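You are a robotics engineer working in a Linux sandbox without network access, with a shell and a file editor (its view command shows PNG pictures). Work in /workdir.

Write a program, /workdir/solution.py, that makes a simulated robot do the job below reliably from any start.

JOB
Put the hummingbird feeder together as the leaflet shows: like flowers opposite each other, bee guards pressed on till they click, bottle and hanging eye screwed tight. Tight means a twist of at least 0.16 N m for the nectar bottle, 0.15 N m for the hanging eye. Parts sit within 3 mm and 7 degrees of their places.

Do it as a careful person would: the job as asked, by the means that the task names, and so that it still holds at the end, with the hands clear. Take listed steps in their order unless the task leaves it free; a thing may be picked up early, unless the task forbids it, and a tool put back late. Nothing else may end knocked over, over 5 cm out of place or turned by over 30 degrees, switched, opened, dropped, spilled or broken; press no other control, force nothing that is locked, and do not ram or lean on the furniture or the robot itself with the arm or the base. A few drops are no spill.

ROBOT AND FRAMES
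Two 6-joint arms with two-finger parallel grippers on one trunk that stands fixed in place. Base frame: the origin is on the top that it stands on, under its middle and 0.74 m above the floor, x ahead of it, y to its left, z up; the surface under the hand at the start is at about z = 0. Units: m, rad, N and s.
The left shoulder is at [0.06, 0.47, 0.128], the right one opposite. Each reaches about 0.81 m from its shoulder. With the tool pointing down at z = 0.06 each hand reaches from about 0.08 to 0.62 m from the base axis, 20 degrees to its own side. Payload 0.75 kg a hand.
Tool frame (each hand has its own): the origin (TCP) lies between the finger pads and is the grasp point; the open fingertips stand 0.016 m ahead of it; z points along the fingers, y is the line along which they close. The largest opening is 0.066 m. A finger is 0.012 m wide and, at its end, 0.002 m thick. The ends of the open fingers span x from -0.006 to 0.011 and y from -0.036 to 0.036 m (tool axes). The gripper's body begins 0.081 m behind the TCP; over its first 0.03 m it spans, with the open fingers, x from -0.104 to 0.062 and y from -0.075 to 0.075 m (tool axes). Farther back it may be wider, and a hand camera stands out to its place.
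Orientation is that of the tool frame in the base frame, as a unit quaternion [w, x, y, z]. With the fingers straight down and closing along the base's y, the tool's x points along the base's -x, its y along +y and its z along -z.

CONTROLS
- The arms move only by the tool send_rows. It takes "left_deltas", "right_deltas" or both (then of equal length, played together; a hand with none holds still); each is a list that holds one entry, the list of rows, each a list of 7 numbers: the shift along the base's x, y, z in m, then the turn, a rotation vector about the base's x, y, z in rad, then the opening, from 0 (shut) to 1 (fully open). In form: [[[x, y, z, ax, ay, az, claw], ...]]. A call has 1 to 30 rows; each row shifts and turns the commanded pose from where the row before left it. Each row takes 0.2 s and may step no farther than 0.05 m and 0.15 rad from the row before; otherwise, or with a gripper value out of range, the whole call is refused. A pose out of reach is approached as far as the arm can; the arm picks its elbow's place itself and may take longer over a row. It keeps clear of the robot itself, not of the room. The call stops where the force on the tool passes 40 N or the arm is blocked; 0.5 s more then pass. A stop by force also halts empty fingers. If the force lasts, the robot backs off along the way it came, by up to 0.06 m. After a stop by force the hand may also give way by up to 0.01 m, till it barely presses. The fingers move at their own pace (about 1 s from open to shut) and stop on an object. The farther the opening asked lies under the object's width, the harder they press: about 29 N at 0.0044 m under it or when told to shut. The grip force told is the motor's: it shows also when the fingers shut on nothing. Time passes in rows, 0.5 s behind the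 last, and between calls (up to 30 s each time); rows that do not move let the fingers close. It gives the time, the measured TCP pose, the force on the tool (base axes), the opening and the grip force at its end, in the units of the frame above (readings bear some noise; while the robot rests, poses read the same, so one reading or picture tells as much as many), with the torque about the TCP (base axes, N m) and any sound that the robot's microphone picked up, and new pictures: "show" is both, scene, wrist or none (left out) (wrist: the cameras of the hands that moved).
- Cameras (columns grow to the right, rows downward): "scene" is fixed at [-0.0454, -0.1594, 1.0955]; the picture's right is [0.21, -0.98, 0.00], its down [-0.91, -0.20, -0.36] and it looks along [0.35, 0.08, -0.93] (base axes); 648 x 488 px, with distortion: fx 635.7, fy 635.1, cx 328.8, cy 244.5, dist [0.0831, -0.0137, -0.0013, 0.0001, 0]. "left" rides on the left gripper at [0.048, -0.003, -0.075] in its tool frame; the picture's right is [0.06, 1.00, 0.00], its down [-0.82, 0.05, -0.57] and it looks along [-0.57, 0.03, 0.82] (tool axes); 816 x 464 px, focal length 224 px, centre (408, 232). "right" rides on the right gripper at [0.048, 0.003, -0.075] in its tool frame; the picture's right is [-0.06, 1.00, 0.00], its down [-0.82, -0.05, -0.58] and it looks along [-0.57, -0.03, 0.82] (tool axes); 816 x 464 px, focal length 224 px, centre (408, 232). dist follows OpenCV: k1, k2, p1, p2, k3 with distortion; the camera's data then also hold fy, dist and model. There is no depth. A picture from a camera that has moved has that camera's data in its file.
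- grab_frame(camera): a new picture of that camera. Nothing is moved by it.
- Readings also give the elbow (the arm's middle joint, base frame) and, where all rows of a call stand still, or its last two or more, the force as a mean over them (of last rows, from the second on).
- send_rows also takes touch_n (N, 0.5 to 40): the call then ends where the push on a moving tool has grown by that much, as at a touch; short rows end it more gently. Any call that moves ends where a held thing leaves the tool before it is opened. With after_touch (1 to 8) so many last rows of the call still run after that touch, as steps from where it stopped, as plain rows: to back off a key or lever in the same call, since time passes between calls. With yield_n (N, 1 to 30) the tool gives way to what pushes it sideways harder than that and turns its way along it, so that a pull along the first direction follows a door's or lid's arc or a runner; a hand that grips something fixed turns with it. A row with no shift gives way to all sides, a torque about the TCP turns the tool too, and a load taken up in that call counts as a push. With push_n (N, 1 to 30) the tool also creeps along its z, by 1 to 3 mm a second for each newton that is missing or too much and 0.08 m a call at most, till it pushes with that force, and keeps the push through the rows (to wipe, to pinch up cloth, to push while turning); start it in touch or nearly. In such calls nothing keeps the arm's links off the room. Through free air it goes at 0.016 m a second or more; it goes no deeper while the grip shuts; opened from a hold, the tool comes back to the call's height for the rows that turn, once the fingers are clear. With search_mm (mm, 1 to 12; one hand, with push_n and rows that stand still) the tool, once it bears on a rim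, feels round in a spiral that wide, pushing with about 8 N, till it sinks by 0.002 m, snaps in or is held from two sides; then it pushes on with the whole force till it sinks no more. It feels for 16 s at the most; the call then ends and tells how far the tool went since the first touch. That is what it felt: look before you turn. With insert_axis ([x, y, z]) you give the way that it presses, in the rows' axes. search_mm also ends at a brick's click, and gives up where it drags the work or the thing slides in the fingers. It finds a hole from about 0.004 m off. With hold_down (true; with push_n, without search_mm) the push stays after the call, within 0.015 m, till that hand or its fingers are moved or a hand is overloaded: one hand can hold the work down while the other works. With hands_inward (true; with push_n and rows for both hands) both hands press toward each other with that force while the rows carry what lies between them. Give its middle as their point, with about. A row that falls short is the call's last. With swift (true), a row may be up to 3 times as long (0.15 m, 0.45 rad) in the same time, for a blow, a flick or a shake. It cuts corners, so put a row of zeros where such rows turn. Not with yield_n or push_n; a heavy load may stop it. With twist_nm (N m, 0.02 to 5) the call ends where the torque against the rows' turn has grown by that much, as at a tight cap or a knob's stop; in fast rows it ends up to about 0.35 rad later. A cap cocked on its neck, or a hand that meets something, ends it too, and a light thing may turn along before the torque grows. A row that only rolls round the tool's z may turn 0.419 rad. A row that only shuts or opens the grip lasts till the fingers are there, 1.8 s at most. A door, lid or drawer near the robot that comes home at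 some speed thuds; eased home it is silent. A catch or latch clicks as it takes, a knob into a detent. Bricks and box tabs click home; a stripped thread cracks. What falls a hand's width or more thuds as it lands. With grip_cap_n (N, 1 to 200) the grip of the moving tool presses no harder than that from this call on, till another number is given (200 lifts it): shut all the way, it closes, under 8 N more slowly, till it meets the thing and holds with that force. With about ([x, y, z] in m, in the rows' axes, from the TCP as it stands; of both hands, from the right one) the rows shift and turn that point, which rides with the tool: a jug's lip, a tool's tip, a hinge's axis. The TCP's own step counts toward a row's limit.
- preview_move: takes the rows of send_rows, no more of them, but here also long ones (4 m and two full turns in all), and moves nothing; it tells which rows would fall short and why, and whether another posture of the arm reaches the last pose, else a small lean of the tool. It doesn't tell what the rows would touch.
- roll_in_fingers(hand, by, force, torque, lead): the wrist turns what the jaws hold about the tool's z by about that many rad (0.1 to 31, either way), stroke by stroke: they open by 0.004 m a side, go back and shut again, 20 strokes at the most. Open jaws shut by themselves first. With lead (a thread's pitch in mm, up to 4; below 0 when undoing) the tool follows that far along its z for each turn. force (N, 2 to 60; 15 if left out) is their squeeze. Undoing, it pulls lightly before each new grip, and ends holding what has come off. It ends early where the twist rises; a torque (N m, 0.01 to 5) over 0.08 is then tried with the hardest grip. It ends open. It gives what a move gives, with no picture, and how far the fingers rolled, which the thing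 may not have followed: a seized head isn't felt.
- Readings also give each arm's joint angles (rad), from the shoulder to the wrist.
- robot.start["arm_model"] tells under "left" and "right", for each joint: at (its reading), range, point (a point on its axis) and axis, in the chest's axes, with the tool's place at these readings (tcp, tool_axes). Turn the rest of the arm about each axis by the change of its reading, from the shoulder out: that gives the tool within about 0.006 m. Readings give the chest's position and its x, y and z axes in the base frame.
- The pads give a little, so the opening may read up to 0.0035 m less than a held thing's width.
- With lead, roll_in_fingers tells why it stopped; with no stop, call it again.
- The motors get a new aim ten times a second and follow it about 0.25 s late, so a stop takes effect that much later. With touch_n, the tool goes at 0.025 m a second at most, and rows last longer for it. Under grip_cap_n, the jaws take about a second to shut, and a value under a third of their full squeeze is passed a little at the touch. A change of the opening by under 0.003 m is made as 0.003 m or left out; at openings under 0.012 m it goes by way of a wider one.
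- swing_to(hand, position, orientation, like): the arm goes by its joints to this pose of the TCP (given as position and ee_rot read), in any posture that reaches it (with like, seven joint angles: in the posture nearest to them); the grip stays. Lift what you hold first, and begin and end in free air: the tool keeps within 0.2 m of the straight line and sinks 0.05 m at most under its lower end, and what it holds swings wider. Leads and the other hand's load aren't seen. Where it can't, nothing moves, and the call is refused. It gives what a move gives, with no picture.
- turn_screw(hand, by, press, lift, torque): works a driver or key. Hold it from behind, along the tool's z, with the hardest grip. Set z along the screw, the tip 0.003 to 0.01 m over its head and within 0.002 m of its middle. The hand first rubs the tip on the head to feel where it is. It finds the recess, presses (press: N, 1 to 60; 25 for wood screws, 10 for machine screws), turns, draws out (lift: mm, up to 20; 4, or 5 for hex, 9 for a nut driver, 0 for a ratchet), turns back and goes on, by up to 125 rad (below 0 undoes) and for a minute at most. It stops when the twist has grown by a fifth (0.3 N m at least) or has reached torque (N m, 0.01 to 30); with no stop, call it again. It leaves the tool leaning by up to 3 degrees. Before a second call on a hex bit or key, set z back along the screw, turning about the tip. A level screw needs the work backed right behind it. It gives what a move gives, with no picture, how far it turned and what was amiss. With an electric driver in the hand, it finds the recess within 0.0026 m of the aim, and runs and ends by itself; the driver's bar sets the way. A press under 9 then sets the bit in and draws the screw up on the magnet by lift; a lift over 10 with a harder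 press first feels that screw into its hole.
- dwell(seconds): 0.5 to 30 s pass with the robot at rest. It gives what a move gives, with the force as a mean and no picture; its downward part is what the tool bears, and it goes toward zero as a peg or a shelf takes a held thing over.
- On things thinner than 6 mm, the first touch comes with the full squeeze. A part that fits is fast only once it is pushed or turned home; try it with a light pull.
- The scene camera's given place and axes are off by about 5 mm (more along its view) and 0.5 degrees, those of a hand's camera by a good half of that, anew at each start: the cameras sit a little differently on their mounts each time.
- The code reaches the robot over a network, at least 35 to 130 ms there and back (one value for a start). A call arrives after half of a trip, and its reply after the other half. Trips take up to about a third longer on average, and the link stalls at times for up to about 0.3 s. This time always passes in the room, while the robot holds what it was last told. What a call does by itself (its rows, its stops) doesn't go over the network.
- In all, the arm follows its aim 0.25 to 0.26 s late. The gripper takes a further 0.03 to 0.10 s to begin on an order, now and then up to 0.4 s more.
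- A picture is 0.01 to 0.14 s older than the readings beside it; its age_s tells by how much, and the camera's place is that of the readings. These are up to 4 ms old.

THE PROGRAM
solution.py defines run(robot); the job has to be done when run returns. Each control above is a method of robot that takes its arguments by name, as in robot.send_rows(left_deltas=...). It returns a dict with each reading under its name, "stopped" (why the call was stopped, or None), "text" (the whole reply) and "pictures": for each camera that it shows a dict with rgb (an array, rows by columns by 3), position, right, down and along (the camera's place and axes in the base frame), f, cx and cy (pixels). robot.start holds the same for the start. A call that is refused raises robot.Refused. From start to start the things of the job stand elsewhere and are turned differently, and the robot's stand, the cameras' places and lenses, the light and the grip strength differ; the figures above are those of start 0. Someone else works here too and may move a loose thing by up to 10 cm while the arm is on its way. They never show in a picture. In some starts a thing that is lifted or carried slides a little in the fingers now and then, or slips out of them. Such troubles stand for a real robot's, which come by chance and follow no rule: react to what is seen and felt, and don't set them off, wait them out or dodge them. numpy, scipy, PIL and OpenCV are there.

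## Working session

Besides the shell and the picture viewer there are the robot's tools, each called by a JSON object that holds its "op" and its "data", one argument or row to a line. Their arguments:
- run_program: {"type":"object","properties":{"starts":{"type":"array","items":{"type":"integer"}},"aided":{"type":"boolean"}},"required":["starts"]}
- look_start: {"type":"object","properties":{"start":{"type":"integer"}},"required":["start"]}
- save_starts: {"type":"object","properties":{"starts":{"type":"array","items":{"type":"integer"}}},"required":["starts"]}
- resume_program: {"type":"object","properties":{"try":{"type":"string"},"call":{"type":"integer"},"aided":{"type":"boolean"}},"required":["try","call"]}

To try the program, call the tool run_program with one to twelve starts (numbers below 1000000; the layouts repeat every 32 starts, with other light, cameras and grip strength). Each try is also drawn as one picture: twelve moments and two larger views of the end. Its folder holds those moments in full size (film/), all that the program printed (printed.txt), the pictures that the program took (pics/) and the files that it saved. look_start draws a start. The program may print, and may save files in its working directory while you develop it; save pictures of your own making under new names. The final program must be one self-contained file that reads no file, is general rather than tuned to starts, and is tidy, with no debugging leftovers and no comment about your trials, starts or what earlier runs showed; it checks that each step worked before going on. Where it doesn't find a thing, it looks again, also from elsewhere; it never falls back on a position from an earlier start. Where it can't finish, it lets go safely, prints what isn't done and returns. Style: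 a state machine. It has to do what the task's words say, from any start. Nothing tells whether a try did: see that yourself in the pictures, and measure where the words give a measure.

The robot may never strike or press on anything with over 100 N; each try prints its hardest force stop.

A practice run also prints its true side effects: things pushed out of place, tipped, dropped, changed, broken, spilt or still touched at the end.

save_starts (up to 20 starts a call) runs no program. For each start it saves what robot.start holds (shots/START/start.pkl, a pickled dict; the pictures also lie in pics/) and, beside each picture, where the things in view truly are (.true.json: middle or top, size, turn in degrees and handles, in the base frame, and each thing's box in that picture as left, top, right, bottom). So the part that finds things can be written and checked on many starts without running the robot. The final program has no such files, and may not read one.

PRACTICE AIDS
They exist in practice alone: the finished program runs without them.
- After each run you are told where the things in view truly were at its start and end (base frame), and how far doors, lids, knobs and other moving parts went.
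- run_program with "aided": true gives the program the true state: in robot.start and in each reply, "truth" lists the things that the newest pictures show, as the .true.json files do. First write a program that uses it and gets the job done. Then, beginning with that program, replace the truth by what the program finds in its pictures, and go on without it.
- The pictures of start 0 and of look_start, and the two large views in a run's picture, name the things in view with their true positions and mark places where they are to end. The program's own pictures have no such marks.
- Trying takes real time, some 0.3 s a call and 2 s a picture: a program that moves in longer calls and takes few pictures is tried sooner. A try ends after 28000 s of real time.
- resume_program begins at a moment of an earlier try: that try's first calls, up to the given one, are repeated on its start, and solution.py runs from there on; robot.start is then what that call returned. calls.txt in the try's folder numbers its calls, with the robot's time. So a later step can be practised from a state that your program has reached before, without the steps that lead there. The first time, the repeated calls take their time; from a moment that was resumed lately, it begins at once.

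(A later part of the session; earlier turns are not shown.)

```bash
cd /workdir; cat src/70_mounting.py
```

```text
# ----------------------------------------------------------------- mounting

RING_RELEASE, OVER_BASE, GUARD_HEIGHT = 0.0325, 0.038, 0.0145
PROBES = np.array([[0, 0, 0], [0, 0, 0], [1, 0, 0], [-1, 0, 0], [0, 1, 0], [0, -1, 0]]) * 0.0013
SEATED = [0.001, 0.001, 0.004, 0.05, 0.05, 0.1]
ROLL_END = 2.7
Thread = collections.namedtuple("Thread", "seat pitch length period")
THREADS = {NECTAR_BOTTLE: Thread(BOTTLE_SEAT, 0.003, 26, 0.01), HANGING_EYE: Thread(EYE_SEAT, 0.0012, 45, math.pi)}
TIGHT = 0.33


class Mounting:
    """Puts the parts on the base. Each method makes one move and checks it."""

    def __init__(self, scene, handling):
        self.scene, self.handling, self.base, self.arm = scene, handling, scene.base, scene.right

    def plan(self, part, spots, leans=(0.0,), arms=None, spins=every(24)):
        """A move that brings the part to one of these spots on the base; one that is out of reach is brought nearer."""
        def bonus(hand, spot):
            """The camera is to face the base's middle; for a thread the wrist is to have room to roll on."""
            if part.kind in THREADS:
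                return -0.5 * self.arm.joints_for(hand)[5] if self.arm.ease(hand) > 0 else NEVER
            return 0.8 * unit(-self.base.pose[:2, :2] @ spot[:2]) @ hand[:2, 0]

        def goals(grasp):
            poses = [(self.base.pose @ frame(spot, about_z(spin)), spot) for spot in spots for spin in spins]
            return [(bonus(pose @ grasp, spot), pose) for pose, spot in poses]

        move = self.handling.plan(part, arms or [self.arm], leans, goals, self.base.whole) if part.upright else None
        if move is None:
            self.handling.prepare(part)
        return move

    def locate_stud(self, view):
        """Where the picture has the end of the bottle's stud; the part under it tells its height."""
        under = self.scene.mounted(NECTAR_BOTTLE, ANT_MOAT)[-1]
        found = fit(view, under.shape, under.pose, [0.005, 0.005, 0.004] + [0.001] * 3, WIDE)
        if not found.good(0.45):
            raise Trouble(f"the {under.kind.name} is not where it was")
        end = carry(found.pose, UP * (STUD_END - under.seat[2, 3]))
        stud = fit(view, STUD, frame(end), [0.002, 0.002, 0.0003] + [0.001] * 3, (6, 4, 3, 2))
        return stud.pose[:3, 3] if under.kind is ANT_MOAT and stud.good(0.45, 12) else end

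    def locate(self, view, spot, mark=None, origin=None):
        """Where the picture has a spot of the base; a mark is a shape close to the spot, at origin on the base."""
        if self.scene.mounted(NECTAR_BOTTLE):
            return self.locate_stud(view)
        found = self.scene.fit_base(view, self.base.pose)
        if not found.good(0.45, 40):
            raise Trouble("the base is not where it was")
        self.scene.note(self.base, levelled(found.pose))
        close = fit_holes(view, mark, found.pose @ frame(origin), 0.006) if mark else Fit(None)
        if not close.good(0.7, 12):
            return carry(found.pose, spot)
        seen = carry(close.pose, spot - origin)
        self.scene.note(self.base, on_table(*self.base.place, heading(seen - carry(found.pose, UP * spot[2])) - heading(spot)))
        return seen

    def insert(self, move, spot, entry, enough, peek=0.0, mark=None, hover=0.004):
        """Lines the held part up over a spot of the base and lowers it in, at least enough; gives the spot as it was seen."""
        def off(target):
            return (arm.pose @ move.held)[:3, 3] - target

        arm, name = move.arm, move.part.kind.name
        for attempt, probe in enumerate(PROBES):
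            aside = -(move.goal @ move.grasp)[:3, 0] * (peek + 0.004 * (attempt % 2) * (peek > 0))
            arm.travel(move.hand_for(carry(self.base.pose, spot) + UP * 0.02 + aside))
            for _ in range(1 if peek else 2):
                target = self.locate(self.handling.look_in_hand(move, 0.001), spot, mark, spot * [1, 1, 0]) + probe
                if (arm.pose @ move.held)[2, 2] < math.cos(0.22):
                    raise Trouble(f"the {name} sits askew in the fingers")
                if norm(off(target)[:2]) > 0.0007 or off(target)[2] > hover + 0.004:
                    arm.settle(move.hand_for(target + UP * hover), point=move.held[:3, 3])
            above = arm.pose
            arm.descend(shifted(above, -UP * (off(target)[2] + entry)), 0.002)
            depth, slipped = -off(target)[2], self.handling.slipped(move)
            depth = max(depth, -off(target)[2])
            if depth > enough and not slipped:
                return target
            arm.glide(shifted(above, UP * 0.01))
            if slipped:
                raise Trouble(f"the {name} has slipped in the fingers")
            if depth < -0.0045:
                raise Trouble(f"something is in the {name}'s way")
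        raise Trouble(f"the {name} does not go in")

    def slip_on(self, move, spot, seat, peek, mark=None):
        """Takes a part, slides it down over the pin that ends at the spot and lets it go on its seat."""
        self.handling.take(move)
        target = self.insert(move, spot, 0.008, 0.0065, peek, mark)
        hand = move.hand_for(target + UP * (seat + 0.001 - spot[2]))
        move.arm.descend(hand, 0.003, 0.002)
        if move.arm.pose[2, 3] > hand[2, 3] + 0.005:
            move.arm.glide(move.hand_for(target + UP * 0.01))
            raise Trouble(f"the {move.part.kind.name} does not slide down")
        self.release(move, frame([*spot[:2], seat], levelled(inverse(self.base.pose) @ move.goal)[:3, :3]), True)

    def sits(self, arm, part):
        """Whether a picture shows the part level on its seat, measured against the base where that is in view."""
        view, pose = arm.look(), part.pose
        if part.kind is BEE_GUARD:
            return fit_holes(view, SIEVE, pose, 0.005).good(0.7)
        base = self.scene.fit_base(view, self.base.pose)
        if base.good(0.45, 60):
            pose = base.pose @ part.seat
        if part.kind is PERCH_RING:
            view = view.without(ROUND_BASE.solids, pose @ inverse(part.seat))
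        spins = every(3) / 5 if part.kind in ON_SPOUTS else [0.0]
        found = max((fit(view, part.close_shape, pose @ frame(axes=about_z(spin)), SEATED, (8, 5, 3, 2)) for spin in spins),
                    key=lambda option: option.agreement)
        return found.good(0.42) and found.pose[2, 3] - pose[2, 3] < 0.006 and found.pose[2, 2] > math.cos(0.12)

    def release(self, move, seat, fast, aside=None):
        """Lets go of a part and checks that it sits there, if need be with a second look from higher up."""
        arm, part = move.arm, move.part
        self.handling.let_go(move, self.base.pose @ seat, aside)
        self.scene.mount(part, seat)
        if not self.sits(arm, part):
            arm.glide(shifted(arm.pose, UP * 0.015), 0.01)
            if not self.sits(arm, part):
                raise Trouble(f"the {part.kind.name} does not sit on its place")
        part.fast = fast

    def hand_over(self, spot):
        """A pose with the fingertips at a spot of the base and the camera towards the base's middle."""
        top = carry(self.base.pose, spot)
        hands = [frame(top, hand_axes(yaw)) @ frame(-TIP) for yaw in every(24)]
        return max(hands, key=lambda hand: self.handling.comfort(self.arm, hand, 0.0, self.base.whole)
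                   + unit(self.base.place - top[:2]) @ hand[:2, 0])

    def inspect(self, part):
        """Looks again at a part that did not seem to sit; gives whether it does."""
        self.scene.use(self.arm)
        self.arm.opening = FULL_OPENING
        for height in (0.04, 0.07):
            if not part.fast:
                self.arm.travel(self.hand_over(part.seat[:3, 3] + UP * (height + max(0.04 - part.seat[2, 3], 0.0))))
                if not self.scene.mounted(NECTAR_BOTTLE):
                    self.locate(self.arm.look(), UP)
                part.fast = self.sits(self.arm, part)
        return part.fast

    def recheck(self, part):
        if not self.inspect(part):
            raise Trouble(f"the {part.kind.name} still does not sit on its place")

    def ring(self, ring):
        """The ring is let go with the fingertips just over the base, and brushed outwards so that it cannot hang on it."""
        move = self.plan(ring, [UP * RING_RELEASE], SMALL_LEANS[:7], self.scene.arms, every(8))
        if move:
            arm = move.arm
            self.handling.take(move)
            arm.travel(shifted(move.goal @ inverse(move.held), UP * 0.032))
            spin = inverse(levelled(self.base.pose)) @ move.goal
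            for height in (0.013, 0.0):
                centre = self.locate(self.handling.look_in_hand(move), UP * OVER_BASE)
                hand = frame(centre, (self.base.pose @ spin)[:3, :3]) @ inverse(move.held)
                lowest = carry(hand, np.vstack(fingers(arm.width)))[:, 2].min()
                arm.settle(shifted(hand, UP * (height + centre[2] - lowest)), 0.001)
            self.release(move, frame(UP * RING_SEAT, spin[:3, :3]), True, 0.007 * unit((hand[:3, 3] - centre) * [1, 1, 0]))

    def brush(self, ring):
        """Pushes the wall of a ring that hangs on the base's shoulder outwards, one side after the other."""
        for side in circle(0.058, OVER_BASE, count=4):
            if self.inspect(ring):
                return
            hand, outwards = self.hand_over(side), self.base.pose[:3, :2] @ unit(side[:2]) * 0.012
            self.arm.opening = 0.0
            self.arm.travel(shifted(hand, UP * 0.025))
            self.arm.grip(0.0)
            for shift in (0.0, outwards, outwards + UP * 0.03):
                self.arm.glide(shifted(hand, shift), 0.003)
        self.recheck(ring)

    def flower(self, flower):
        """Like flowers go on opposite spouts."""
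        taken = {round(heading(other.seat[:3, 3]) / (math.pi / 2) - 0.5) % 4: other.kind
                 for other in self.scene.mounted(PINK_FLOWER, WHITE_FLOWER)}
        spouts = [k for k in range(4) if k not in taken and taken.get((k + 2) % 4, flower.kind) is flower.kind
                  and flower.kind not in (taken.get((k + 1) % 4), taken.get((k + 3) % 4))]
        move = self.plan(flower, [SPOUTS[k] + UP * SPOUT_TOP for k in spouts], SMALL_LEANS[:5])
        if move:
            spot = (inverse(self.base.pose) @ move.goal)[:3, 3]
            self.slip_on(move, spot, FLOWER_SEAT, 0.019, SPOUT)

    def guard(self, guard):
        """A guard slides down its spout by itself once its mouth is over the tip."""
        spouts = [spout for spout in SPOUTS
                  if all(norm(other.seat[:2, 3] - spout[:2]) > 0.01 for other in self.scene.mounted(BEE_GUARD))]
        move = self.plan(guard, [spout + UP * SPOUT_TOP for spout in spouts], SMALL_LEANS[:5])
        if move:
            spot = (inverse(self.base.pose) @ move.goal)[:3, 3]
            clicks = self.scene.link.clicks
            self.handling.take(move)
            self.insert(move, spot, 0.006, 0.0033, 0.013, SPOUT)
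            clicked = self.scene.link.clicks > clicks
            self.release(move, frame([*spot[:2], GUARD_SEAT if clicked else GUARD_REST]), clicked)

    def press(self, guard):
        """Presses a guard with the shut fingertips, harder and harder, till it clicks."""
        arm, spot, clicks = self.arm, guard.seat[:3, 3] + UP * GUARD_HEIGHT, self.scene.link.clicks
        self.scene.use(arm)
        arm.opening = 0.0
        for probe in PROBES[1:5]:
            hand, top = self.hand_over(spot), carry(self.base.pose, spot)
            arm.travel(shifted(hand, UP * 0.015 - hand[:3, 0] * 0.01))
            arm.grip(0.0, 40)
            hand = shifted(hand, self.locate(arm.look(), spot, SIEVE, guard.seat[:3, 3]) - top + 0.6 * probe)
            arm.settle(shifted(hand, UP * 0.003), 0.001)
            for push in (4, 10, 15, 20, 25, 29, 33):
                stopped = arm.bear(arm.solve(hand), push)
                guard.fast, sunk = self.scene.link.clicks > clicks, arm.pose[2, 3] < hand[2, 3] - 0.006
                if guard.fast or stopped or sunk:
                    break
            arm.anchor()
            arm.bear(arm.solve(hand), 0)
            arm.glide(shifted(hand, UP * 0.025))
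            if guard.fast:
                guard.seat[2, 3] = GUARD_SEAT
                return
            if sunk:
                break
        raise Trouble("a bee guard has not clicked")

    def bottle(self, bottle):
        spot = UP * COLLAR_TOP
        move = self.plan(bottle, [spot])
        if move:
            self.handling.take(move)
            self.insert(move, spot, 0.004, 0.0018, hover=0.006)
            self.screw(move)

    def moat(self, moat):
        spot = UP * STUD_END
        move = self.plan(moat, [spot])
        if move:
            self.slip_on(move, spot, MOAT_SEAT, 0.032)

    def eye(self, eye):
        """Starts the eye on its thread, holding it by the hub, where it cannot swing."""
        spot = UP * STUD_END
        move = self.plan(eye, [spot])
        if move:
            self.handling.take(move)
            for _ in range(3):
                self.insert(move, spot, 0.004, 0.001, 0.018)
                if self.catches(move):
                    self.release(move, self.on_thread(move, EYE_SEAT + 0.003), False)
                    return
            raise Trouble("the hanging eye does not catch its thread")

    def catches(self, move):
        """Gives the eye its first turn, about its own axis; gives whether the feeder then follows a light pull."""
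        arm, hand = self.arm, self.arm.pose
        foot, rolls = frame((hand @ move.held)[:3, 3]), np.linspace(0, ROLL_END - arm.joints[5], 5)
        path = [foot @ frame(axes=about_z(-roll)) @ inverse(foot) @ hand for roll in rolls]
        arm.must(arm.through([arm.bearing(arm.solve(pose), 9) for pose in path]), free=False)
        hand = arm.pose
        arm.glide(shifted(hand, UP * 0.01), 0.003)
        view, foot = self.handling.look_in_hand(move, 0.0015), (arm.pose @ move.held)[:3, 3]
        moat = max((fit(view, MOAT, frame(foot - UP * gap), HIGH_UP, WIDE) for gap in (0.014, 0.026)), key=lambda found: found.merit)
        caught = moat.good(0.4) and foot[2] - moat.pose[2, 3] < 0.019
        arm.glide(hand if caught else shifted(hand, UP * 0.025), 0.003)
        return caught

    def on_thread(self, move, height):
        """The seat of a held part that is on its thread at this height; the base is noted to stand under it."""
        pose = move.arm.pose @ move.held
        self.scene.note(self.base, on_table(*pose[:2, 3], heading(self.base.pose[:3, 0])))
        return frame(UP * height, levelled(inverse(self.base.pose) @ pose)[:3, :3])

    def screw_again(self, part):
        """Takes a new grip on a part that is on its thread but not yet tight."""
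        grasps = [grasp for grasp in part.grip.grasps(part.pose, 0.0) if self.arm.ease(part.pose @ grasp) > 0.05]
        if not grasps:
            raise Trouble(f"the {part.kind.name} is out of reach")
        move = Move(self.arm, part, min(grasps, key=lambda grasp: self.arm.solve(part.pose @ grasp)[5]), part.pose)
        self.handling.seize(move)
        self.screw(move)

    def screw(self, move):
        """Turns the held part down its thread with the wrist, taking a new grip after each stroke, and tightens it."""
        arm, part, thread = self.arm, move.part, THREADS[move.part.kind]
        foot = (arm.pose @ move.held)[:3, 3]
        hand, travel, turned = frame([*foot[:2], 0.0], arm.pose[:3, :3]), max(foot[2] - thread.seat, 0.0), 0.0
        lowest, lead, tight = arm.pose[2, 3] - travel, thread.pitch / (2 * math.pi), False

        def joints(height, roll):
            return np.r_[arm.solve(shifted(hand, UP * height))[:5], roll]

        while not tight and turned < 1.5 * thread.length:
            height, start = arm.pose[2, 3], arm.joints[5]
            arm.bear(joints(height, start), 9)
            stopped = arm.bear(joints(height - lead * (ROLL_END - start), ROLL_END), 9, twist_nm=0.1)
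            arm.anchor()
            height, roll, self.handling.carrying = arm.pose[2, 3], arm.joints[5], None
            turned += max(roll - start, 0.5)
            self.scene.mount(part, self.on_thread(move, thread.seat))
            if stopped or turned > thread.length:
                tight = self.tighten(joints(height, roll))
            if not tight:
                roll = arm.joints[5]
                back = (roll + ROLL_END) % thread.period - ROLL_END if roll > -ROLL_END else roll
                self.regrip(move, joints(height, roll), joints(lowest + max(travel - lead * turned, 0.0), back))
        self.release(move, part.seat, tight)
        if not tight:
            raise Trouble(f"the {part.kind.name} is not screwed tight")

    def regrip(self, move, q, anew):
        self.arm.bear(q, 0)
        self.arm.grip(max(move.grip.opening, 0.046))
        self.arm.bear(anew, 0)
        self.arm.grip(0.0)
        self.handling.check_grip(move)

    def tighten(self, q):
        """Turns on till the wrist lags by the twist wanted, pressing so that the base does not turn along."""
        arm, tight = self.arm, False
        for push in (16, 21, 25):
            q[5] = arm.joints[5]
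            arm.bear(q, push)
            for _ in range(8):
                q[5] += 0.012
                stopped = arm.bear(q, push)
                tight = (arm.aim[5] - arm.joints[5]) * STIFFNESS[5] > TIGHT
                if tight or stopped:
                    break
            if tight or stopped:
                break
        arm.anchor()
        q[5] = arm.joints[5]
        arm.bear(q, 0)
        return tight
```

```bash
cd /workdir; cat src/60_handling.py
```

```text
# ----------------------------------------------------------------- handling

SMALL_LEANS = np.radians([0, 12, -12, 24, -24, 36, -36, 48, -48])
RIGHTING_LEANS, OVERTURNING_LEANS, LYING_LEANS = (np.radians([sign * lean for lean in range(*span) for sign in (1, -1)])
                                                  for span in ((45, 96, 5), (95, 146, 5), (50, 171, 10)))
MOST_COMFORT = 2.0
RING_REACH, WORK_REACH, FOOTPRINT = 0.62, 0.47, PERCH_RING.radius + 0.002
WORK_AREA = np.array([[x, y] for x in np.arange(0.08, 0.52, 0.015) for y in np.arange(-0.42, 0.3, 0.015)])


def backed(hand, distance):
    return hand @ frame(-UP * distance)


class Move:
    """A way to take a part with one arm and to bring it to a goal; held is the part's pose in the hand."""

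    def __init__(self, arm, part, grasp, goal, score=0.0):
        self.arm, self.part, self.grasp, self.goal, self.score = arm, part, grasp, goal, score
        self.grip, self.overlap, self.held = part.grip, part.overlap(grasp), None

    @property
    def gripped(self):
        return -0.0045 < self.arm.width - self.grip.width < 0.003

    def hand_for(self, spot):
        """The hand, turned as planned, that has the held part's foot at this spot."""
        return frame(spot, (self.goal @ self.grasp)[:3, :3]) @ frame(-self.held[:3, 3])


class Handling:
    """Plans and makes the moves of single parts."""

    def __init__(self, scene):
        self.scene, self.room, self.carrying = scene, scene.room, None
        self.latest, self.failed, self.hiders = [], [], [NECTAR_BOTTLE, ANT_MOAT, FEEDER_BASE]

    def comfort(self, arm, hand, opening, without, overlap=0.0):
        """How well a pose of the hand suits the arm's joints and the room; one that led to trouble suits less."""
        ease = arm.ease(hand)
        if ease >= 0.03:
            ease = min(ease, arm.ease(shifted(hand, UP * 0.03)), arm.ease(backed(hand, max(overlap, 0.04))))
        if ease < 0.03:
            return NEVER
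        body = np.vstack([arm.body(hand), arm.body(backed(hand, 0.04))])
        pads = carry(hand, np.vstack(mirrored(FINGER, opening)))
        gap = min(self.room.gap(np.vstack([body, pads]), [*without, "table"]), body[:, 2].min(), 10 * pads[:, 2].min())
        failures = sum(other is arm and norm((pose - hand)[:3, 3]) < 0.03 and np.trace(pose[:3, :3].T @ hand[:3, :3]) > 2.75
                       for other, pose in self.failed)
        return NEVER if gap < 0.003 else min(ease / 0.5, 1.0) + min(gap / 0.012, 1.0) - 0.5 * failures

    def pick(self, arm, part, pose, lean):
        """The score of the best grasp with this lean of a part at this pose, and that grasp."""
        options = [(NEVER, None)]
        for grasp in part.grip.grasps(pose, lean):
            hand = pose @ grasp
            low = carry(hand, np.vstack(mirrored(FINGER, part.grip.opening)))[:, 2].min()
            hand = shifted(hand, UP * max(0.0, 0.0015 - low))
            options.append((self.comfort(arm, hand, part.grip.opening, part.whole, part.overlap(grasp)), inverse(pose) @ hand))
        return max(options, key=lambda option: option[0])

    def plan(self, part, arms, leans, goals, without=()):
        """The best move to one of goals(grasp), pairs of a bonus and a pose; None if there is none."""
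        best, record = None, NEVER
        for arm, lean in itertools.product(arms, leans):
            taking, grasp = self.pick(arm, part, part.pose, lean)
            if taking > NEVER:
                width, overlap = part.grip.width + 0.008, part.overlap(grasp)
                for bonus, goal in sorted(goals(grasp), key=lambda option: -option[0]):
                    score = taking + bonus - 2 * part.upright * abs(lean)
                    if score + MOST_COMFORT < record:
                        break
                    score += self.comfort(arm, goal @ grasp, width, [*part.whole, *without], overlap)
                    if score > record:
                        best, record = Move(arm, part, grasp, goal, score), score
        return best

    def handy_spots(self, part, count):
        """The best free places for a part, with their bonus: near the base, where the right hand works well."""
        right, base = self.scene.right, self.scene.base
        room = self.room.margin(WORK_AREA, [part]) - part.kind.radius - 0.012
        ranked = sorted(((25 * min(free, 0.05) - 12 * max(abs(right.distance(place) - 0.35) - 0.09, 0.0)
                          - 2 * norm(place - base.place) - norm(place - part.place), place)
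                         for place, free in zip(WORK_AREA, room) if free > 0.008), key=lambda spot: -spot[0])
        spots = []
        for bonus, place in ranked:
            if len(spots) < count and all(norm(place - other) > 0.045 for _, other in spots):
                spots.append((bonus, place))
        return spots

    def righting(self, part):
        """The best move that stands a lying part up, or else turns one that is on its head as far as halfway."""
        def goals(grasp):
            back = unit(np.cross(UP, grasp[:3, 2]))
            return [(bonus - 3 * tilt - 80 * drop, shifted(part.kind.resting(place, about_z(yaw) @ turn(back * tilt)), UP * drop))
                    for tilt, drop in ends for bonus, place in spots for yaw in every(18)]

        spots = self.handy_spots(part, 8)
        if part.pose[2, 2] < -0.5:
            leans, ends = OVERTURNING_LEANS, [(part.kind.halfway, drop) for drop in (0.0, 0.006, 0.015)]
        else:
            leans, ends = RIGHTING_LEANS, [(tilt, 0.0) for tilt in np.arange(0, part.kind.slack + 0.001, 0.07)]
        return self.plan(part, self.scene.arms, leans, goals)

    def shifting(self, part):
        """The best move to a handier place; a lying part is to lie so that the right hand can stand it up."""
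        goals = []
        for bonus, place in self.handy_spots(part, 50 if part.upright else 20):
            for yaw in every(12):
                goal = part.kind.resting(place, about_z(yaw) @ part.pose[:3, :3])
                if not part.upright:
                    chance = max(self.pick(self.scene.right, part, goal, lean)[0] for lean in np.radians([55, -55]))
                    goals.append((bonus + max(chance, -3.0), goal))
                elif norm(place - part.place) > 0.03:
                    goals.append((bonus, goal))
        return self.plan(part, self.scene.arms, SMALL_LEANS if part.upright else LYING_LEANS, lambda grasp: goals)

    def apart(self, part, place):
        """How far a part is from a place on the table."""
        return min(norm(place - disc[:2]) - disc[2] for piece in part.whole for disc in self.room.things[piece])

    def in_the_way(self, parts, place, spare):
        return [part for part in parts if self.apart(part, place) < FOOTPRINT + spare]

    def relocation(self, arm, reach, movable=()):
        """The best move of the base towards an arm's reach; movable parts may be in the way at the goal."""
        def cost(place):
            far = arm.distance(place) - reach + 0.01
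            crowd = len(self.in_the_way(movable, place, 0.012)) + 0.3 * len(self.in_the_way(movable, place, 0.03))
            crowd += any(part.kind is NECTAR_BOTTLE for part in self.in_the_way(movable, place, 0.04))
            return crowd + 5 * norm(place - base.place) + 6 * abs(far + 0.04) + (far > -0.01) * (4 + 40 * far)

        base = self.scene.base
        farthest = max(reach, arm.distance(base.place) - 0.03)
        spots = [(-cost(place), place) for place, free in zip(WORK_AREA, self.room.margin(WORK_AREA, [*base.whole, *movable]))
                 if free > FOOTPRINT + 0.01 and norm(place) > 0.18 and 0.3 < arm.distance(place) < farthest]
        goals = [(bonus - 0.2 * abs(wrap(spin)), on_table(*place, heading(base.pose[:3, 0]) + spin))
                 for bonus, place in spots for spin in every(12)]
        return self.plan(base, self.scene.arms, SMALL_LEANS, lambda grasp: goals, movable)

    def clearing(self, parts, place, radius):
        """A move that takes one of the parts out of a circle on the table."""
        def removal(part):
            if part is self.scene.base:
                return self.relocation(self.scene.right, WORK_REACH)
            return part.kind.slack and not part.upright and self.righting(part) or self.shifting(part)

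        self.room.things["reserved"] = [(*place, radius, -1.0)]
        move = next(filter(None, map(removal, parts)), None)
        del self.room.things["reserved"]
        return move

    def prepare(self, part):
        """Stands a part up or brings it to a handier place, or else moves a neighbour that keeps the hands from it."""
        others = sorted(self.scene.loose(*LOOSE_KINDS), key=lambda other: self.apart(other, part.place)) + [self.scene.base]
        near = [other for other in others if other is not part and self.apart(other, part.place) < 0.08]
        move = (None if part.upright else self.righting(part)) or self.shifting(part) or self.clearing(near, part.place, 0.08)
        if move is None:
            raise Trouble(f"neither hand can take the {part.kind.name}")
        self.set_down(move)

    def uncover(self):
        """Moves the next of the big parts aside, as it may hide a small one."""
        while self.hiders:
            kind = self.hiders.pop(0)
            for part in [self.scene.base] if kind is FEEDER_BASE else self.scene.loose(kind):
                move = self.clearing([part], part.place, 0.05)
                if move:
                    self.set_down(move)
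                    return

    def stage(self, arm, reach):
        """One move towards having the base within an arm's reach, with room for the ring; False if that is so."""
        base = self.scene.base
        movable = [part for part in self.scene.loose(*LOOSE_KINDS) if part.kind is not PERCH_RING]
        while True:
            free = base.riders or self.room.margin(base.place[None], base.whole + movable)[0] > FOOTPRINT
            if free and arm.distance(base.place) < reach:
                move, place, blocking = None, base.place, [] if base.riders else self.in_the_way(movable, base.place, 0.0)
                if not blocking:
                    return False
            else:
                move = self.relocation(arm, reach, movable)
                if move is None:
                    raise Trouble("there is no place for the base")
                place, blocking = move.goal[:2, 3], self.in_the_way(movable, move.goal[:2, 3], 0.012)
            move = self.clearing(blocking, place, FOOTPRINT) if blocking else move
            if move:
                self.set_down(move)
                return True
            movable = [part for part in movable if part not in blocking]

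    def seize(self, move):
        """Looks at the part till it stays put, and grips it."""
        arm, part, grip = move.arm, move.part, move.grip
        self.latest = [(arm, pose @ move.grasp) for pose in (part.pose, move.goal)]
        self.scene.use(arm)
        arm.opening, planned, axis = grip.opening, part.place, part.pose[:3, 2]
        for look in range(5):
            hover = backed(part.pose @ move.grasp, move.overlap + (0.0 if look else 0.04))
            arm.travel(hover if arm.ease(hover) > 0 else backed(part.pose @ move.grasp, move.overlap))
            before = part.place
            self.scene.sight(arm, part)
            if norm(part.place - planned) > 0.025 or angle_between(part.pose[:3, 2], axis) > 0.4:
                raise Surprise
            if look and norm(part.place - before) < 0.002:
                break
        hand = part.pose @ move.grasp
        arm.settle(backed(hand, move.overlap - 0.008), 0.0015, 3, -hand[:3, 2] * 0.008)
        arm.glide(hand, 0.004)
        if norm(arm.pose[:3, 3] - hand[:3, 3]) > 0.003:
            arm.settle(hand, 0.002, 2, -hand[:3, 2] * 0.02)
        arm.grip(0.0, grip.force)
        held = inverse(arm.pose) @ part.pose
        move.held = shifted(held, [0.0, -carry(held @ move.grasp, grip.pad)[1], 0.0])
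        self.check_grip(move)

    def take(self, move):
        self.seize(move)
        self.carrying, move.arm.load = move, carry(move.held, move.part.hull)
        self.scene.lift(move.part)
        move.arm.glide(shifted(move.arm.pose, UP * 0.025), 0.01)
        self.look_in_hand(move)

    def check_grip(self, move):
        if not move.gripped:
            raise Trouble(f"the fingers do not hold the {move.part.kind.name} rightly")

    def look_in_hand(self, move, tolerance=0.0):
        """Notes how the part sits in the fingers, if that has changed; gives the view without the part."""
        self.check_grip(move)
        view = move.arm.look()
        held = self.scene.in_hand(move.arm, move.part, move.held, view)
        if norm((held - move.held)[:3, 3]) > tolerance:
            move.held = held
        return view.without(move.part.kind.lying_shape.solids, move.arm.pose @ held)

    def slipped(self, move):
        """Whether the held part has swung or been pushed back in the fingers since the last look."""
        before = move.held
        self.look_in_hand(move, 0.0015)
        across, _, out = carry(move.held @ inverse(before), move.grip.pad) - move.grip.pad
        return angle_between(before[:3, 2], move.held[:3, 2]) > 0.15 or math.hypot(1.5 * across, min(out, 0.0)) > 0.003

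    def let_go(self, move, pose, aside=None):
        """Opens a little, brushes aside if asked to, and backs off along the fingers."""
        arm = move.arm
        arm.grip(arm.width + 0.009)
        self.carrying, arm.load = None, arm.load[:0]
        self.scene.note(move.part, pose)
        if aside is not None:
            arm.glide(shifted(arm.pose, aside), 0.002)
        arm.glide(backed(arm.pose, move.overlap), 0.01)

    def set_down(self, move):
        self.take(move)
        self.lower(move)
        self.scene.sight(move.arm, move.part)

    def lower(self, move):
        """Sets the held part on the table at the move's goal."""
        arm = move.arm
        arm.travel(shifted(move.goal @ inverse(move.held), UP * 0.02))
        self.look_in_hand(move)
        hand = move.goal @ inverse(move.held)
        arm.descend(hand, 0.004)
        pose = arm.pose @ move.held
        self.let_go(move, levelled(pose) if pose[2, 2] > 0.9 else pose)

    def free_hands(self):
        """Puts what is still held back where it was taken, opens both hands and takes them home."""
        move, self.failed, self.latest = self.carrying, self.failed + self.latest, []
        if move and move.gripped:
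            try:
                move.arm.anchor()
                move.arm.glide(shifted(move.arm.pose, UP * 0.02), 0.01)
                move.goal = move.part.pose
                self.lower(move)
            except Trouble as trouble:
                print(f"While putting the {move.part.kind.name} back: {trouble}")
        self.carrying = None
        for arm in self.scene.arms:
            arm.anchor()
            arm.grip(arm.width + 0.012)
            arm.load = arm.load[:0]
            away = backed(arm.pose, 0.05)
            if self.room.gap(arm.outline(arm.pose)) < 0.03 and arm.ease(away) > 0:
                arm.glide(away, 0.01)
            arm.travel(arm.home)
```

```bash
cd /workdir; cat src/55_scene.py src/80_machine.py
```

```text
# -------------------------------------------------------------------- scene

LOOKOUTS = [(0.25, -0.41, -70), (0.43, -0.36, 0), (0.27, -0.27, 0), (0.39, -0.13, 0), (0.22, -0.07, 70), (0.16, -0.22, 170)]
FIXTURE_SOLIDS = [lathe([(radius, z) for z in np.linspace(0, min(top, 0.3), 8)], (x, y), 16) for x, y, radius, top in FIXTURES]
ANYHOW = [0.02, 0.02, 0.02, 0.05, 0.05, 0.05]
SWINGS = np.radians([12, -12, 24, -24, 36, -36, 50, -50])
NEARLY = [0.004, 0.004, 0.003, 0.005, 0.005, 0.04]


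class Scene:
    """What is known of the parts, and the arms that look at them."""

    def __init__(self, robot):
        self.link, self.room, self.chance = Link(robot), Room(), np.random.default_rng(0)
        self.left, self.right = self.arms = [Arm(self.link, self.room, side) for side in ("left", "right")]
        self.base, self.parts, self.tours = Part(FEEDER_BASE, np.eye(4)), [], 0

    def loose(self, *kinds):
        return [part for part in self.parts if part.kind in kinds and part.seat is None]

    def mounted(self, *kinds):
        return [part for part in self.base.riders if part.kind in kinds]

    def note(self, part, pose):
        part.pose = pose
        self.room.things[part] = part.kind.cylinders(pose)
        for rider in part.riders:
            self.note(rider, pose @ rider.seat)

    def mount(self, part, seat):
        if part.seat is None:
            self.base.riders.append(part)
        part.seat = seat
        self.note(part, self.base.pose @ seat)

    def lift(self, part):
        for lifted in part.whole:
            self.room.things.pop(lifted, None)

    def use(self, arm):
        """Sends the other arm home."""
        other = self.left if arm is self.right else self.right
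        if norm((other.pose - other.home)[:3, 3]) > 0.08:
            other.travel(other.home)

    def tour(self):
        """Pictures of the whole table, each time from somewhat different places."""
        shots = []
        for arm in self.arms:
            self.use(arm)
            arm.opening = FULL_OPENING
            for lookout in LOOKOUTS:
                x, y, yaw = lookout + self.chance.uniform(-1, 1, 3) * [0.025, 0.025, 30] * (self.tours > 0)
                poses = (frame([x, y * arm.sense, z], hand_axes(math.radians(yaw) * arm.sense)) for z in (0.22, 0.25, 0.28))
                pose = next((p for p in poses if arm.ease(p) > 0.02 and self.room.gap(arm.outline(p)) > 0.03), None)
                if pose is not None:
                    arm.travel(pose)
                    shots.append(arm.shoot())
        self.tours += 1
        return shots

    def overlook(self, place):
        """A picture from right above a place, in a list; it is empty if no camera gets there."""
        options = [(arm, frame([*place, z], hand_axes(yaw, pitch)) @ frame(-arm.seat[:3, 3]))
                   for pitch in (0.0, 0.3, 0.6) for z in (0.26, 0.32) for arm in self.arms[::-1] for yaw in every(12)]
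        for arm, pose in options:
            if arm.ease(pose) > 0.1 and self.room.gap(arm.outline(pose)) > 0.03:
                self.use(arm)
                arm.travel(pose)
                return [arm.shoot()]
        return []

    def overlook_all(self):
        """Pictures from above the things that may hide others."""
        places = [tall.place for tall in [self.base] + self.loose(NECTAR_BOTTLE, ANT_MOAT)] + [self.room.things["holder"][0][:2]]
        return [shot for place in places for shot in self.overlook(place)]

    def missing(self, *kinds):
        return sum(kind.count for kind in kinds) - len(self.loose(*kinds) + self.mounted(*kinds))

    def fit_base(self, view, guess, doubt=NEARLY, reaches=(10, 6, 4, 3, 2)):
        """Fits the base where the parts on it leave it in view."""
        def solids(*kinds):
            return [carry(part.seat, part.kind.skin) for part in self.mounted(*kinds)]

        view = view.without(solids(PINK_FLOWER, WHITE_FLOWER), guess, 4, STEMS)
        view = view.without(solids(BEE_GUARD, NECTAR_BOTTLE, ANT_MOAT, HANGING_EYE), guess, 4)
        shape = RINGED_BASE if self.mounted(PERCH_RING) else BASE
        found = fit(view, shape, guess, doubt, reaches)
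        if found.good(0.3) and not found.good(0.85):
            others = [fit(view, shape, shifted(found.pose, UP * rise), doubt, (4, 3, 2)) for rise in (0.004, -0.004)]
            found = max([found] + others, key=lambda option: option.agreement * (1.0 if option is found else 0.9))
        return found

    def find_base(self, view, doubt):
        """The best fit of the base anywhere in a picture, however it is turned."""
        best = Fit(self.base.pose)
        for guess in [self.base.pose] + BASE_PATTERN.proposals(view, 2):
            rough = fit(view, ROUND_BASE, frame(guess[:3, 3], self.base.pose[:3, :3]), doubt, (25, 16, 10, 6, 4))
            if rough.points:
                guess = spun_to_spouts(view, rough.pose, self.mounted(*ON_SPOUTS))
                best = max(best, self.fit_base(view, guess, doubt, (6, 4, 3, 2)), key=lambda found: found.merit)
        return best

    def place_base(self, views, doubt):
        best = max((self.find_base(view, doubt) for view in views), key=lambda found: found.agreement * found.merit)
        if not best.good(0.45, 60):
            raise Trouble("the base is not to be seen")
        self.note(self.base, levelled(best.pose))

    def calibrate(self, arm):
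        """Calibrates an arm on the base; gives the pose from which it saw it best."""
        self.use(arm)
        calibration, posts = Calibration(arm), []
        for count, agreement in ((8, 0.72), (4, 0.68), (4, 0.6)):
            for pose in calibration.stations(self.base.pose, self.chance, count):
                arm.travel(pose)
                view = arm.look()
                found = self.find_base(view, ANYHOW)
                if found.good(agreement, 100):
                    calibration.add(view, found)
                    self.note(self.base, calibration.solve().base)
                    posts.append((found.merit, pose))
            if len(posts) >= 7:
                calibration.measure_fingers()
                solution = calibration.solve()
                if solution.agreeing >= 7:
                    arm.calibrated = True
                    self.note(self.base, solution.base)
                    return max(posts, key=lambda post: post[0])[1]
        arm.zero, arm.seat = np.zeros(6), calibration.seat
        raise Trouble(f"the {arm.side} arm's pictures of the base do not agree")

    def calibrate_both(self):
        """Calibrates the arms, then makes them agree on the base once it has stood still for both."""
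        x, y = self.base.place
        self.room.things["unseen"] = [(x, y, 0.5, 0.06)] + [(*spot[:2], 0.06, 0.15) for spot in circle(0.25, 0.0, (x, y), 14)]
        posts, places = {}, {}
        for arm in self.arms:
            posts[arm], places[arm] = self.calibrate(arm), self.base.pose
        for arm in self.arms * 2:
            self.use(arm)
            arm.travel(posts[arm])
            self.place_base([arm.look()], ON_TABLE)
            if norm((self.base.pose - places[arm])[:2, 3]) < 0.004:
                break
            places[arm] = self.base.pose
        self.note(self.base, reconcile(places))
        del self.room.things["unseen"]

    def survey(self, views):
        """Finds the leaflet, the base, the loose parts and the bottle holder."""
        if "holder" not in self.room.things:
            self.room.put_leaflet(find_leaflet(views))
        views = [view.without([LEAFLET], self.room.panel, 4).without(FIXTURE_SOLIDS, np.eye(4)) for view in views]
        self.place_base(views, ON_TABLE)
        for part in self.loose(*LOOSE_KINDS):
            self.lift(part)
        self.parts, whole_views = [], views
        for part in self.base.whole:
            views = [view.without([part.kind.skin], part.pose) for view in views]
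        holder = self.room.things.pop("holder", None)
        for kind in LOOSE_KINDS:
            doubtful = [part for part in self.mounted(kind) if not part.fast]
            count = kind.count - len(self.mounted(kind)) + len(doubtful)
            for part in find_parts(views, kind, count, self.room) if count else ():
                self.parts.append(part)
                self.note(part, part.pose)
                views = [view.without(kind.lying_shape.solids, part.pose) for view in views]
            if len(self.loose(kind) + self.mounted(kind)) > kind.count:
                self.base.riders.remove(doubtful[-1])
                self.lift(doubtful[-1])
        self.put_holder(holder[0][:2] if holder else None, views)
        self.find_riders(whole_views)

    def find_riders(self, views):
        """Notes missing parts that turn out to rest on their places on the base."""
        for kind in LOOSE_KINDS:
            for seat in (frame(spot, about_z(spin)) for spot in RESTS[kind] for spin in every(3) / 5):
                if self.missing(kind) and all(norm((rider.seat - seat)[:3, 3]) > 0.011 for rider in self.base.riders):
                    score, part = support(views, Part(kind, self.base.pose @ seat))
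                    found = inverse(self.base.pose) @ part.pose
                    if score > 0.3 and norm((found - seat)[:2, 3]) < 0.005:
                        self.mount(part, frame(seat[:3, 3], found[:3, :3]))

    def put_holder(self, place, views):
        """The holder is under a bottle that stands at first; while no bottle is seen, one is allowed for in it."""
        standing = [bottle for bottle in self.loose(NECTAR_BOTTLE) if bottle.upright]
        if place is None:
            place = standing[0].place if standing else find_holder(views)
        self.room.things["holder"] = [(*place, 0.04, 0.15 if self.missing(NECTAR_BOTTLE) else 0.017)]
        for bottle in standing:
            self.note(bottle, frame([*bottle.place, HOLDER_FLOOR * (norm(bottle.place - place) < 0.02)]))

    def sight(self, arm, part):
        """Looks at a part, a loose one if need be also around its place, and notes where it is."""
        def away(found):
            return norm(Part(part.kind, found.pose).place - part.place)

        view = arm.look()
        if part is self.base:
            found = self.fit_base(view, part.pose, ON_TABLE, WIDE)
        elif part.seat is not None:
            found = fit(view, part.close_shape, part.pose, HIGH_UP, WIDE)
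        else:
            found = fit_close(view, part.kind, part.pose)
            others = [] if found.good(0.55) else sightings(view, part.kind)
            better = [other for other in others if other.good(max(found.agreement + 0.15, 0.55)) and away(other) < 0.03]
            found = min(better, key=away, default=found)
        if not found.good(0.35):
            raise Trouble(f"the {part.kind.name} is not where it was")
        self.note(part, levelled(found.pose) if part is self.base else found.pose)

    def in_hand(self, arm, part, held, view):
        """A part's pose in the hand, as the picture shows it; it may have swung about the pads."""
        def fitted(swing):
            guess = arm.pose @ frame(part.grip.pad, about_y(swing)) @ frame(-part.grip.pad) @ held
            if shape is GUARD and part.upright:
                return fit_holes(view, SIEVE, guess, 0.0025)
            return fit(view, shape, guess, doubt, WIDE if shape is CAP else (8, 4, 3, 2), arm.pose[:3, :3])

        shape = part.close_shape
        doubt = [0.002, 0.001, 0.002, 0.04 if shape is RING else 0.01, 0.04, 0.03]
        found = self.fit_base(view, arm.pose @ held) if part is self.base else fitted(0.0)
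        if shape not in (BASE, CAP) and not found.good(0.6):
            other = max(map(fitted, SWINGS), key=lambda option: option.merit)
            found = other if other.good(max(found.agreement + 0.2, 0.6)) else found
        return inverse(arm.pose) @ found.pose if found.good(0.35) else held


# ------------------------------------------------------------ state machine

State = enum.Enum("State", "CALIBRATE SURVEY RING FLOWERS GUARDS BOTTLE MOAT EYE FINISH RECOVER")
MOST_TROUBLES, MOST_MOVES = 6, 40


class Job:
    """Each state makes one move and names the next state; any trouble leads to RECOVER and a new survey."""

    def __init__(self, robot):
        self.scene = Scene(robot)
        self.handling = Handling(self.scene)
        self.mounting = Mounting(self.scene, self.handling)
        self.visits, self.troubles, self.shots = collections.Counter(), collections.Counter(), None

    def run(self):
        state = State.CALIBRATE
        while state:
            self.visits[state] += 1
            try:
                state = getattr(self, state.name.lower())() if self.visits[state] <= MOST_MOVES else self.finish()
            except Surprise:
                continue
            except Trouble as trouble:
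                print(f"{state.name}: {trouble}")
                self.troubles[state] += 1
                state = State.RECOVER if self.troubles[state] <= MOST_TROUBLES else self.finish()

    def next_loose(self, *kinds):
        """The part of these kinds to take next, or None if all are on."""
        if len(self.scene.mounted(*kinds)) == sum(kind.count for kind in kinds):
            return None
        if not self.scene.loose(*kinds):
            self.handling.uncover()
            raise Trouble(f"no loose {' or '.join(kind.name for kind in kinds)} is to be seen")
        return min(self.scene.loose(*kinds), key=lambda part: self.scene.right.distance(part.place))

    def advance(self, kinds, mount, fasten):
        """Makes one move towards having these parts on and fast; False if they are."""
        resting = [part for part in self.scene.mounted(*kinds) if not part.fast]
        part = resting[0] if resting else self.next_loose(*kinds)
        arm, reach = (self.scene.left, RING_REACH) if PERCH_RING in kinds and not resting else (self.scene.right, WORK_REACH)
        if part and not self.handling.stage(arm, reach):
            (fasten if resting else mount)(part)
        return part is not None

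    def calibrate(self):
        self.shots = self.scene.tour()
        self.scene.place_base([shot.view() for shot in self.shots], ANYHOW)
        self.scene.calibrate_both()
        return State.SURVEY

    def survey(self):
        shots, self.shots = self.shots or self.scene.tour(), None
        self.scene.survey([shot.view() for shot in shots])
        for further in (self.scene.overlook_all, self.scene.tour):
            if self.scene.missing(*LOOSE_KINDS):
                shots += further()
                self.scene.survey([shot.view() for shot in shots])
        return State.RING

    def ring(self):
        return State.RING if self.advance([PERCH_RING], self.mounting.ring, self.mounting.brush) else State.FLOWERS

    def flowers(self):
        return State.FLOWERS if self.advance([PINK_FLOWER, WHITE_FLOWER], self.mounting.flower, self.mounting.recheck) else State.GUARDS

    def guards(self):
        return State.GUARDS if self.advance([BEE_GUARD], self.mounting.guard, self.mounting.press) else State.BOTTLE

    def bottle(self):
        return State.BOTTLE if self.advance([NECTAR_BOTTLE], self.mounting.bottle, self.mounting.screw_again) else State.MOAT

    def moat(self):
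        return State.MOAT if self.advance([ANT_MOAT], self.mounting.moat, self.mounting.recheck) else State.EYE

    def eye(self):
        return State.EYE if self.advance([HANGING_EYE], self.mounting.eye, self.mounting.screw_again) else State.FINISH

    def recover(self):
        self.handling.free_hands()
        return State.SURVEY if self.visits[State.SURVEY] else State.CALIBRATE

    def finish(self):
        try:
            self.handling.free_hands()
        except Trouble as trouble:
            print(f"The hands did not get home: {trouble}")
        left = [kind.name for kind in LOOSE_KINDS if sum(part.fast for part in self.scene.mounted(kind)) < kind.count]
        print(f"Not done: {', '.join(left)}." if left else "The feeder is put together.")


def run(robot):
    Job(robot).run()
```

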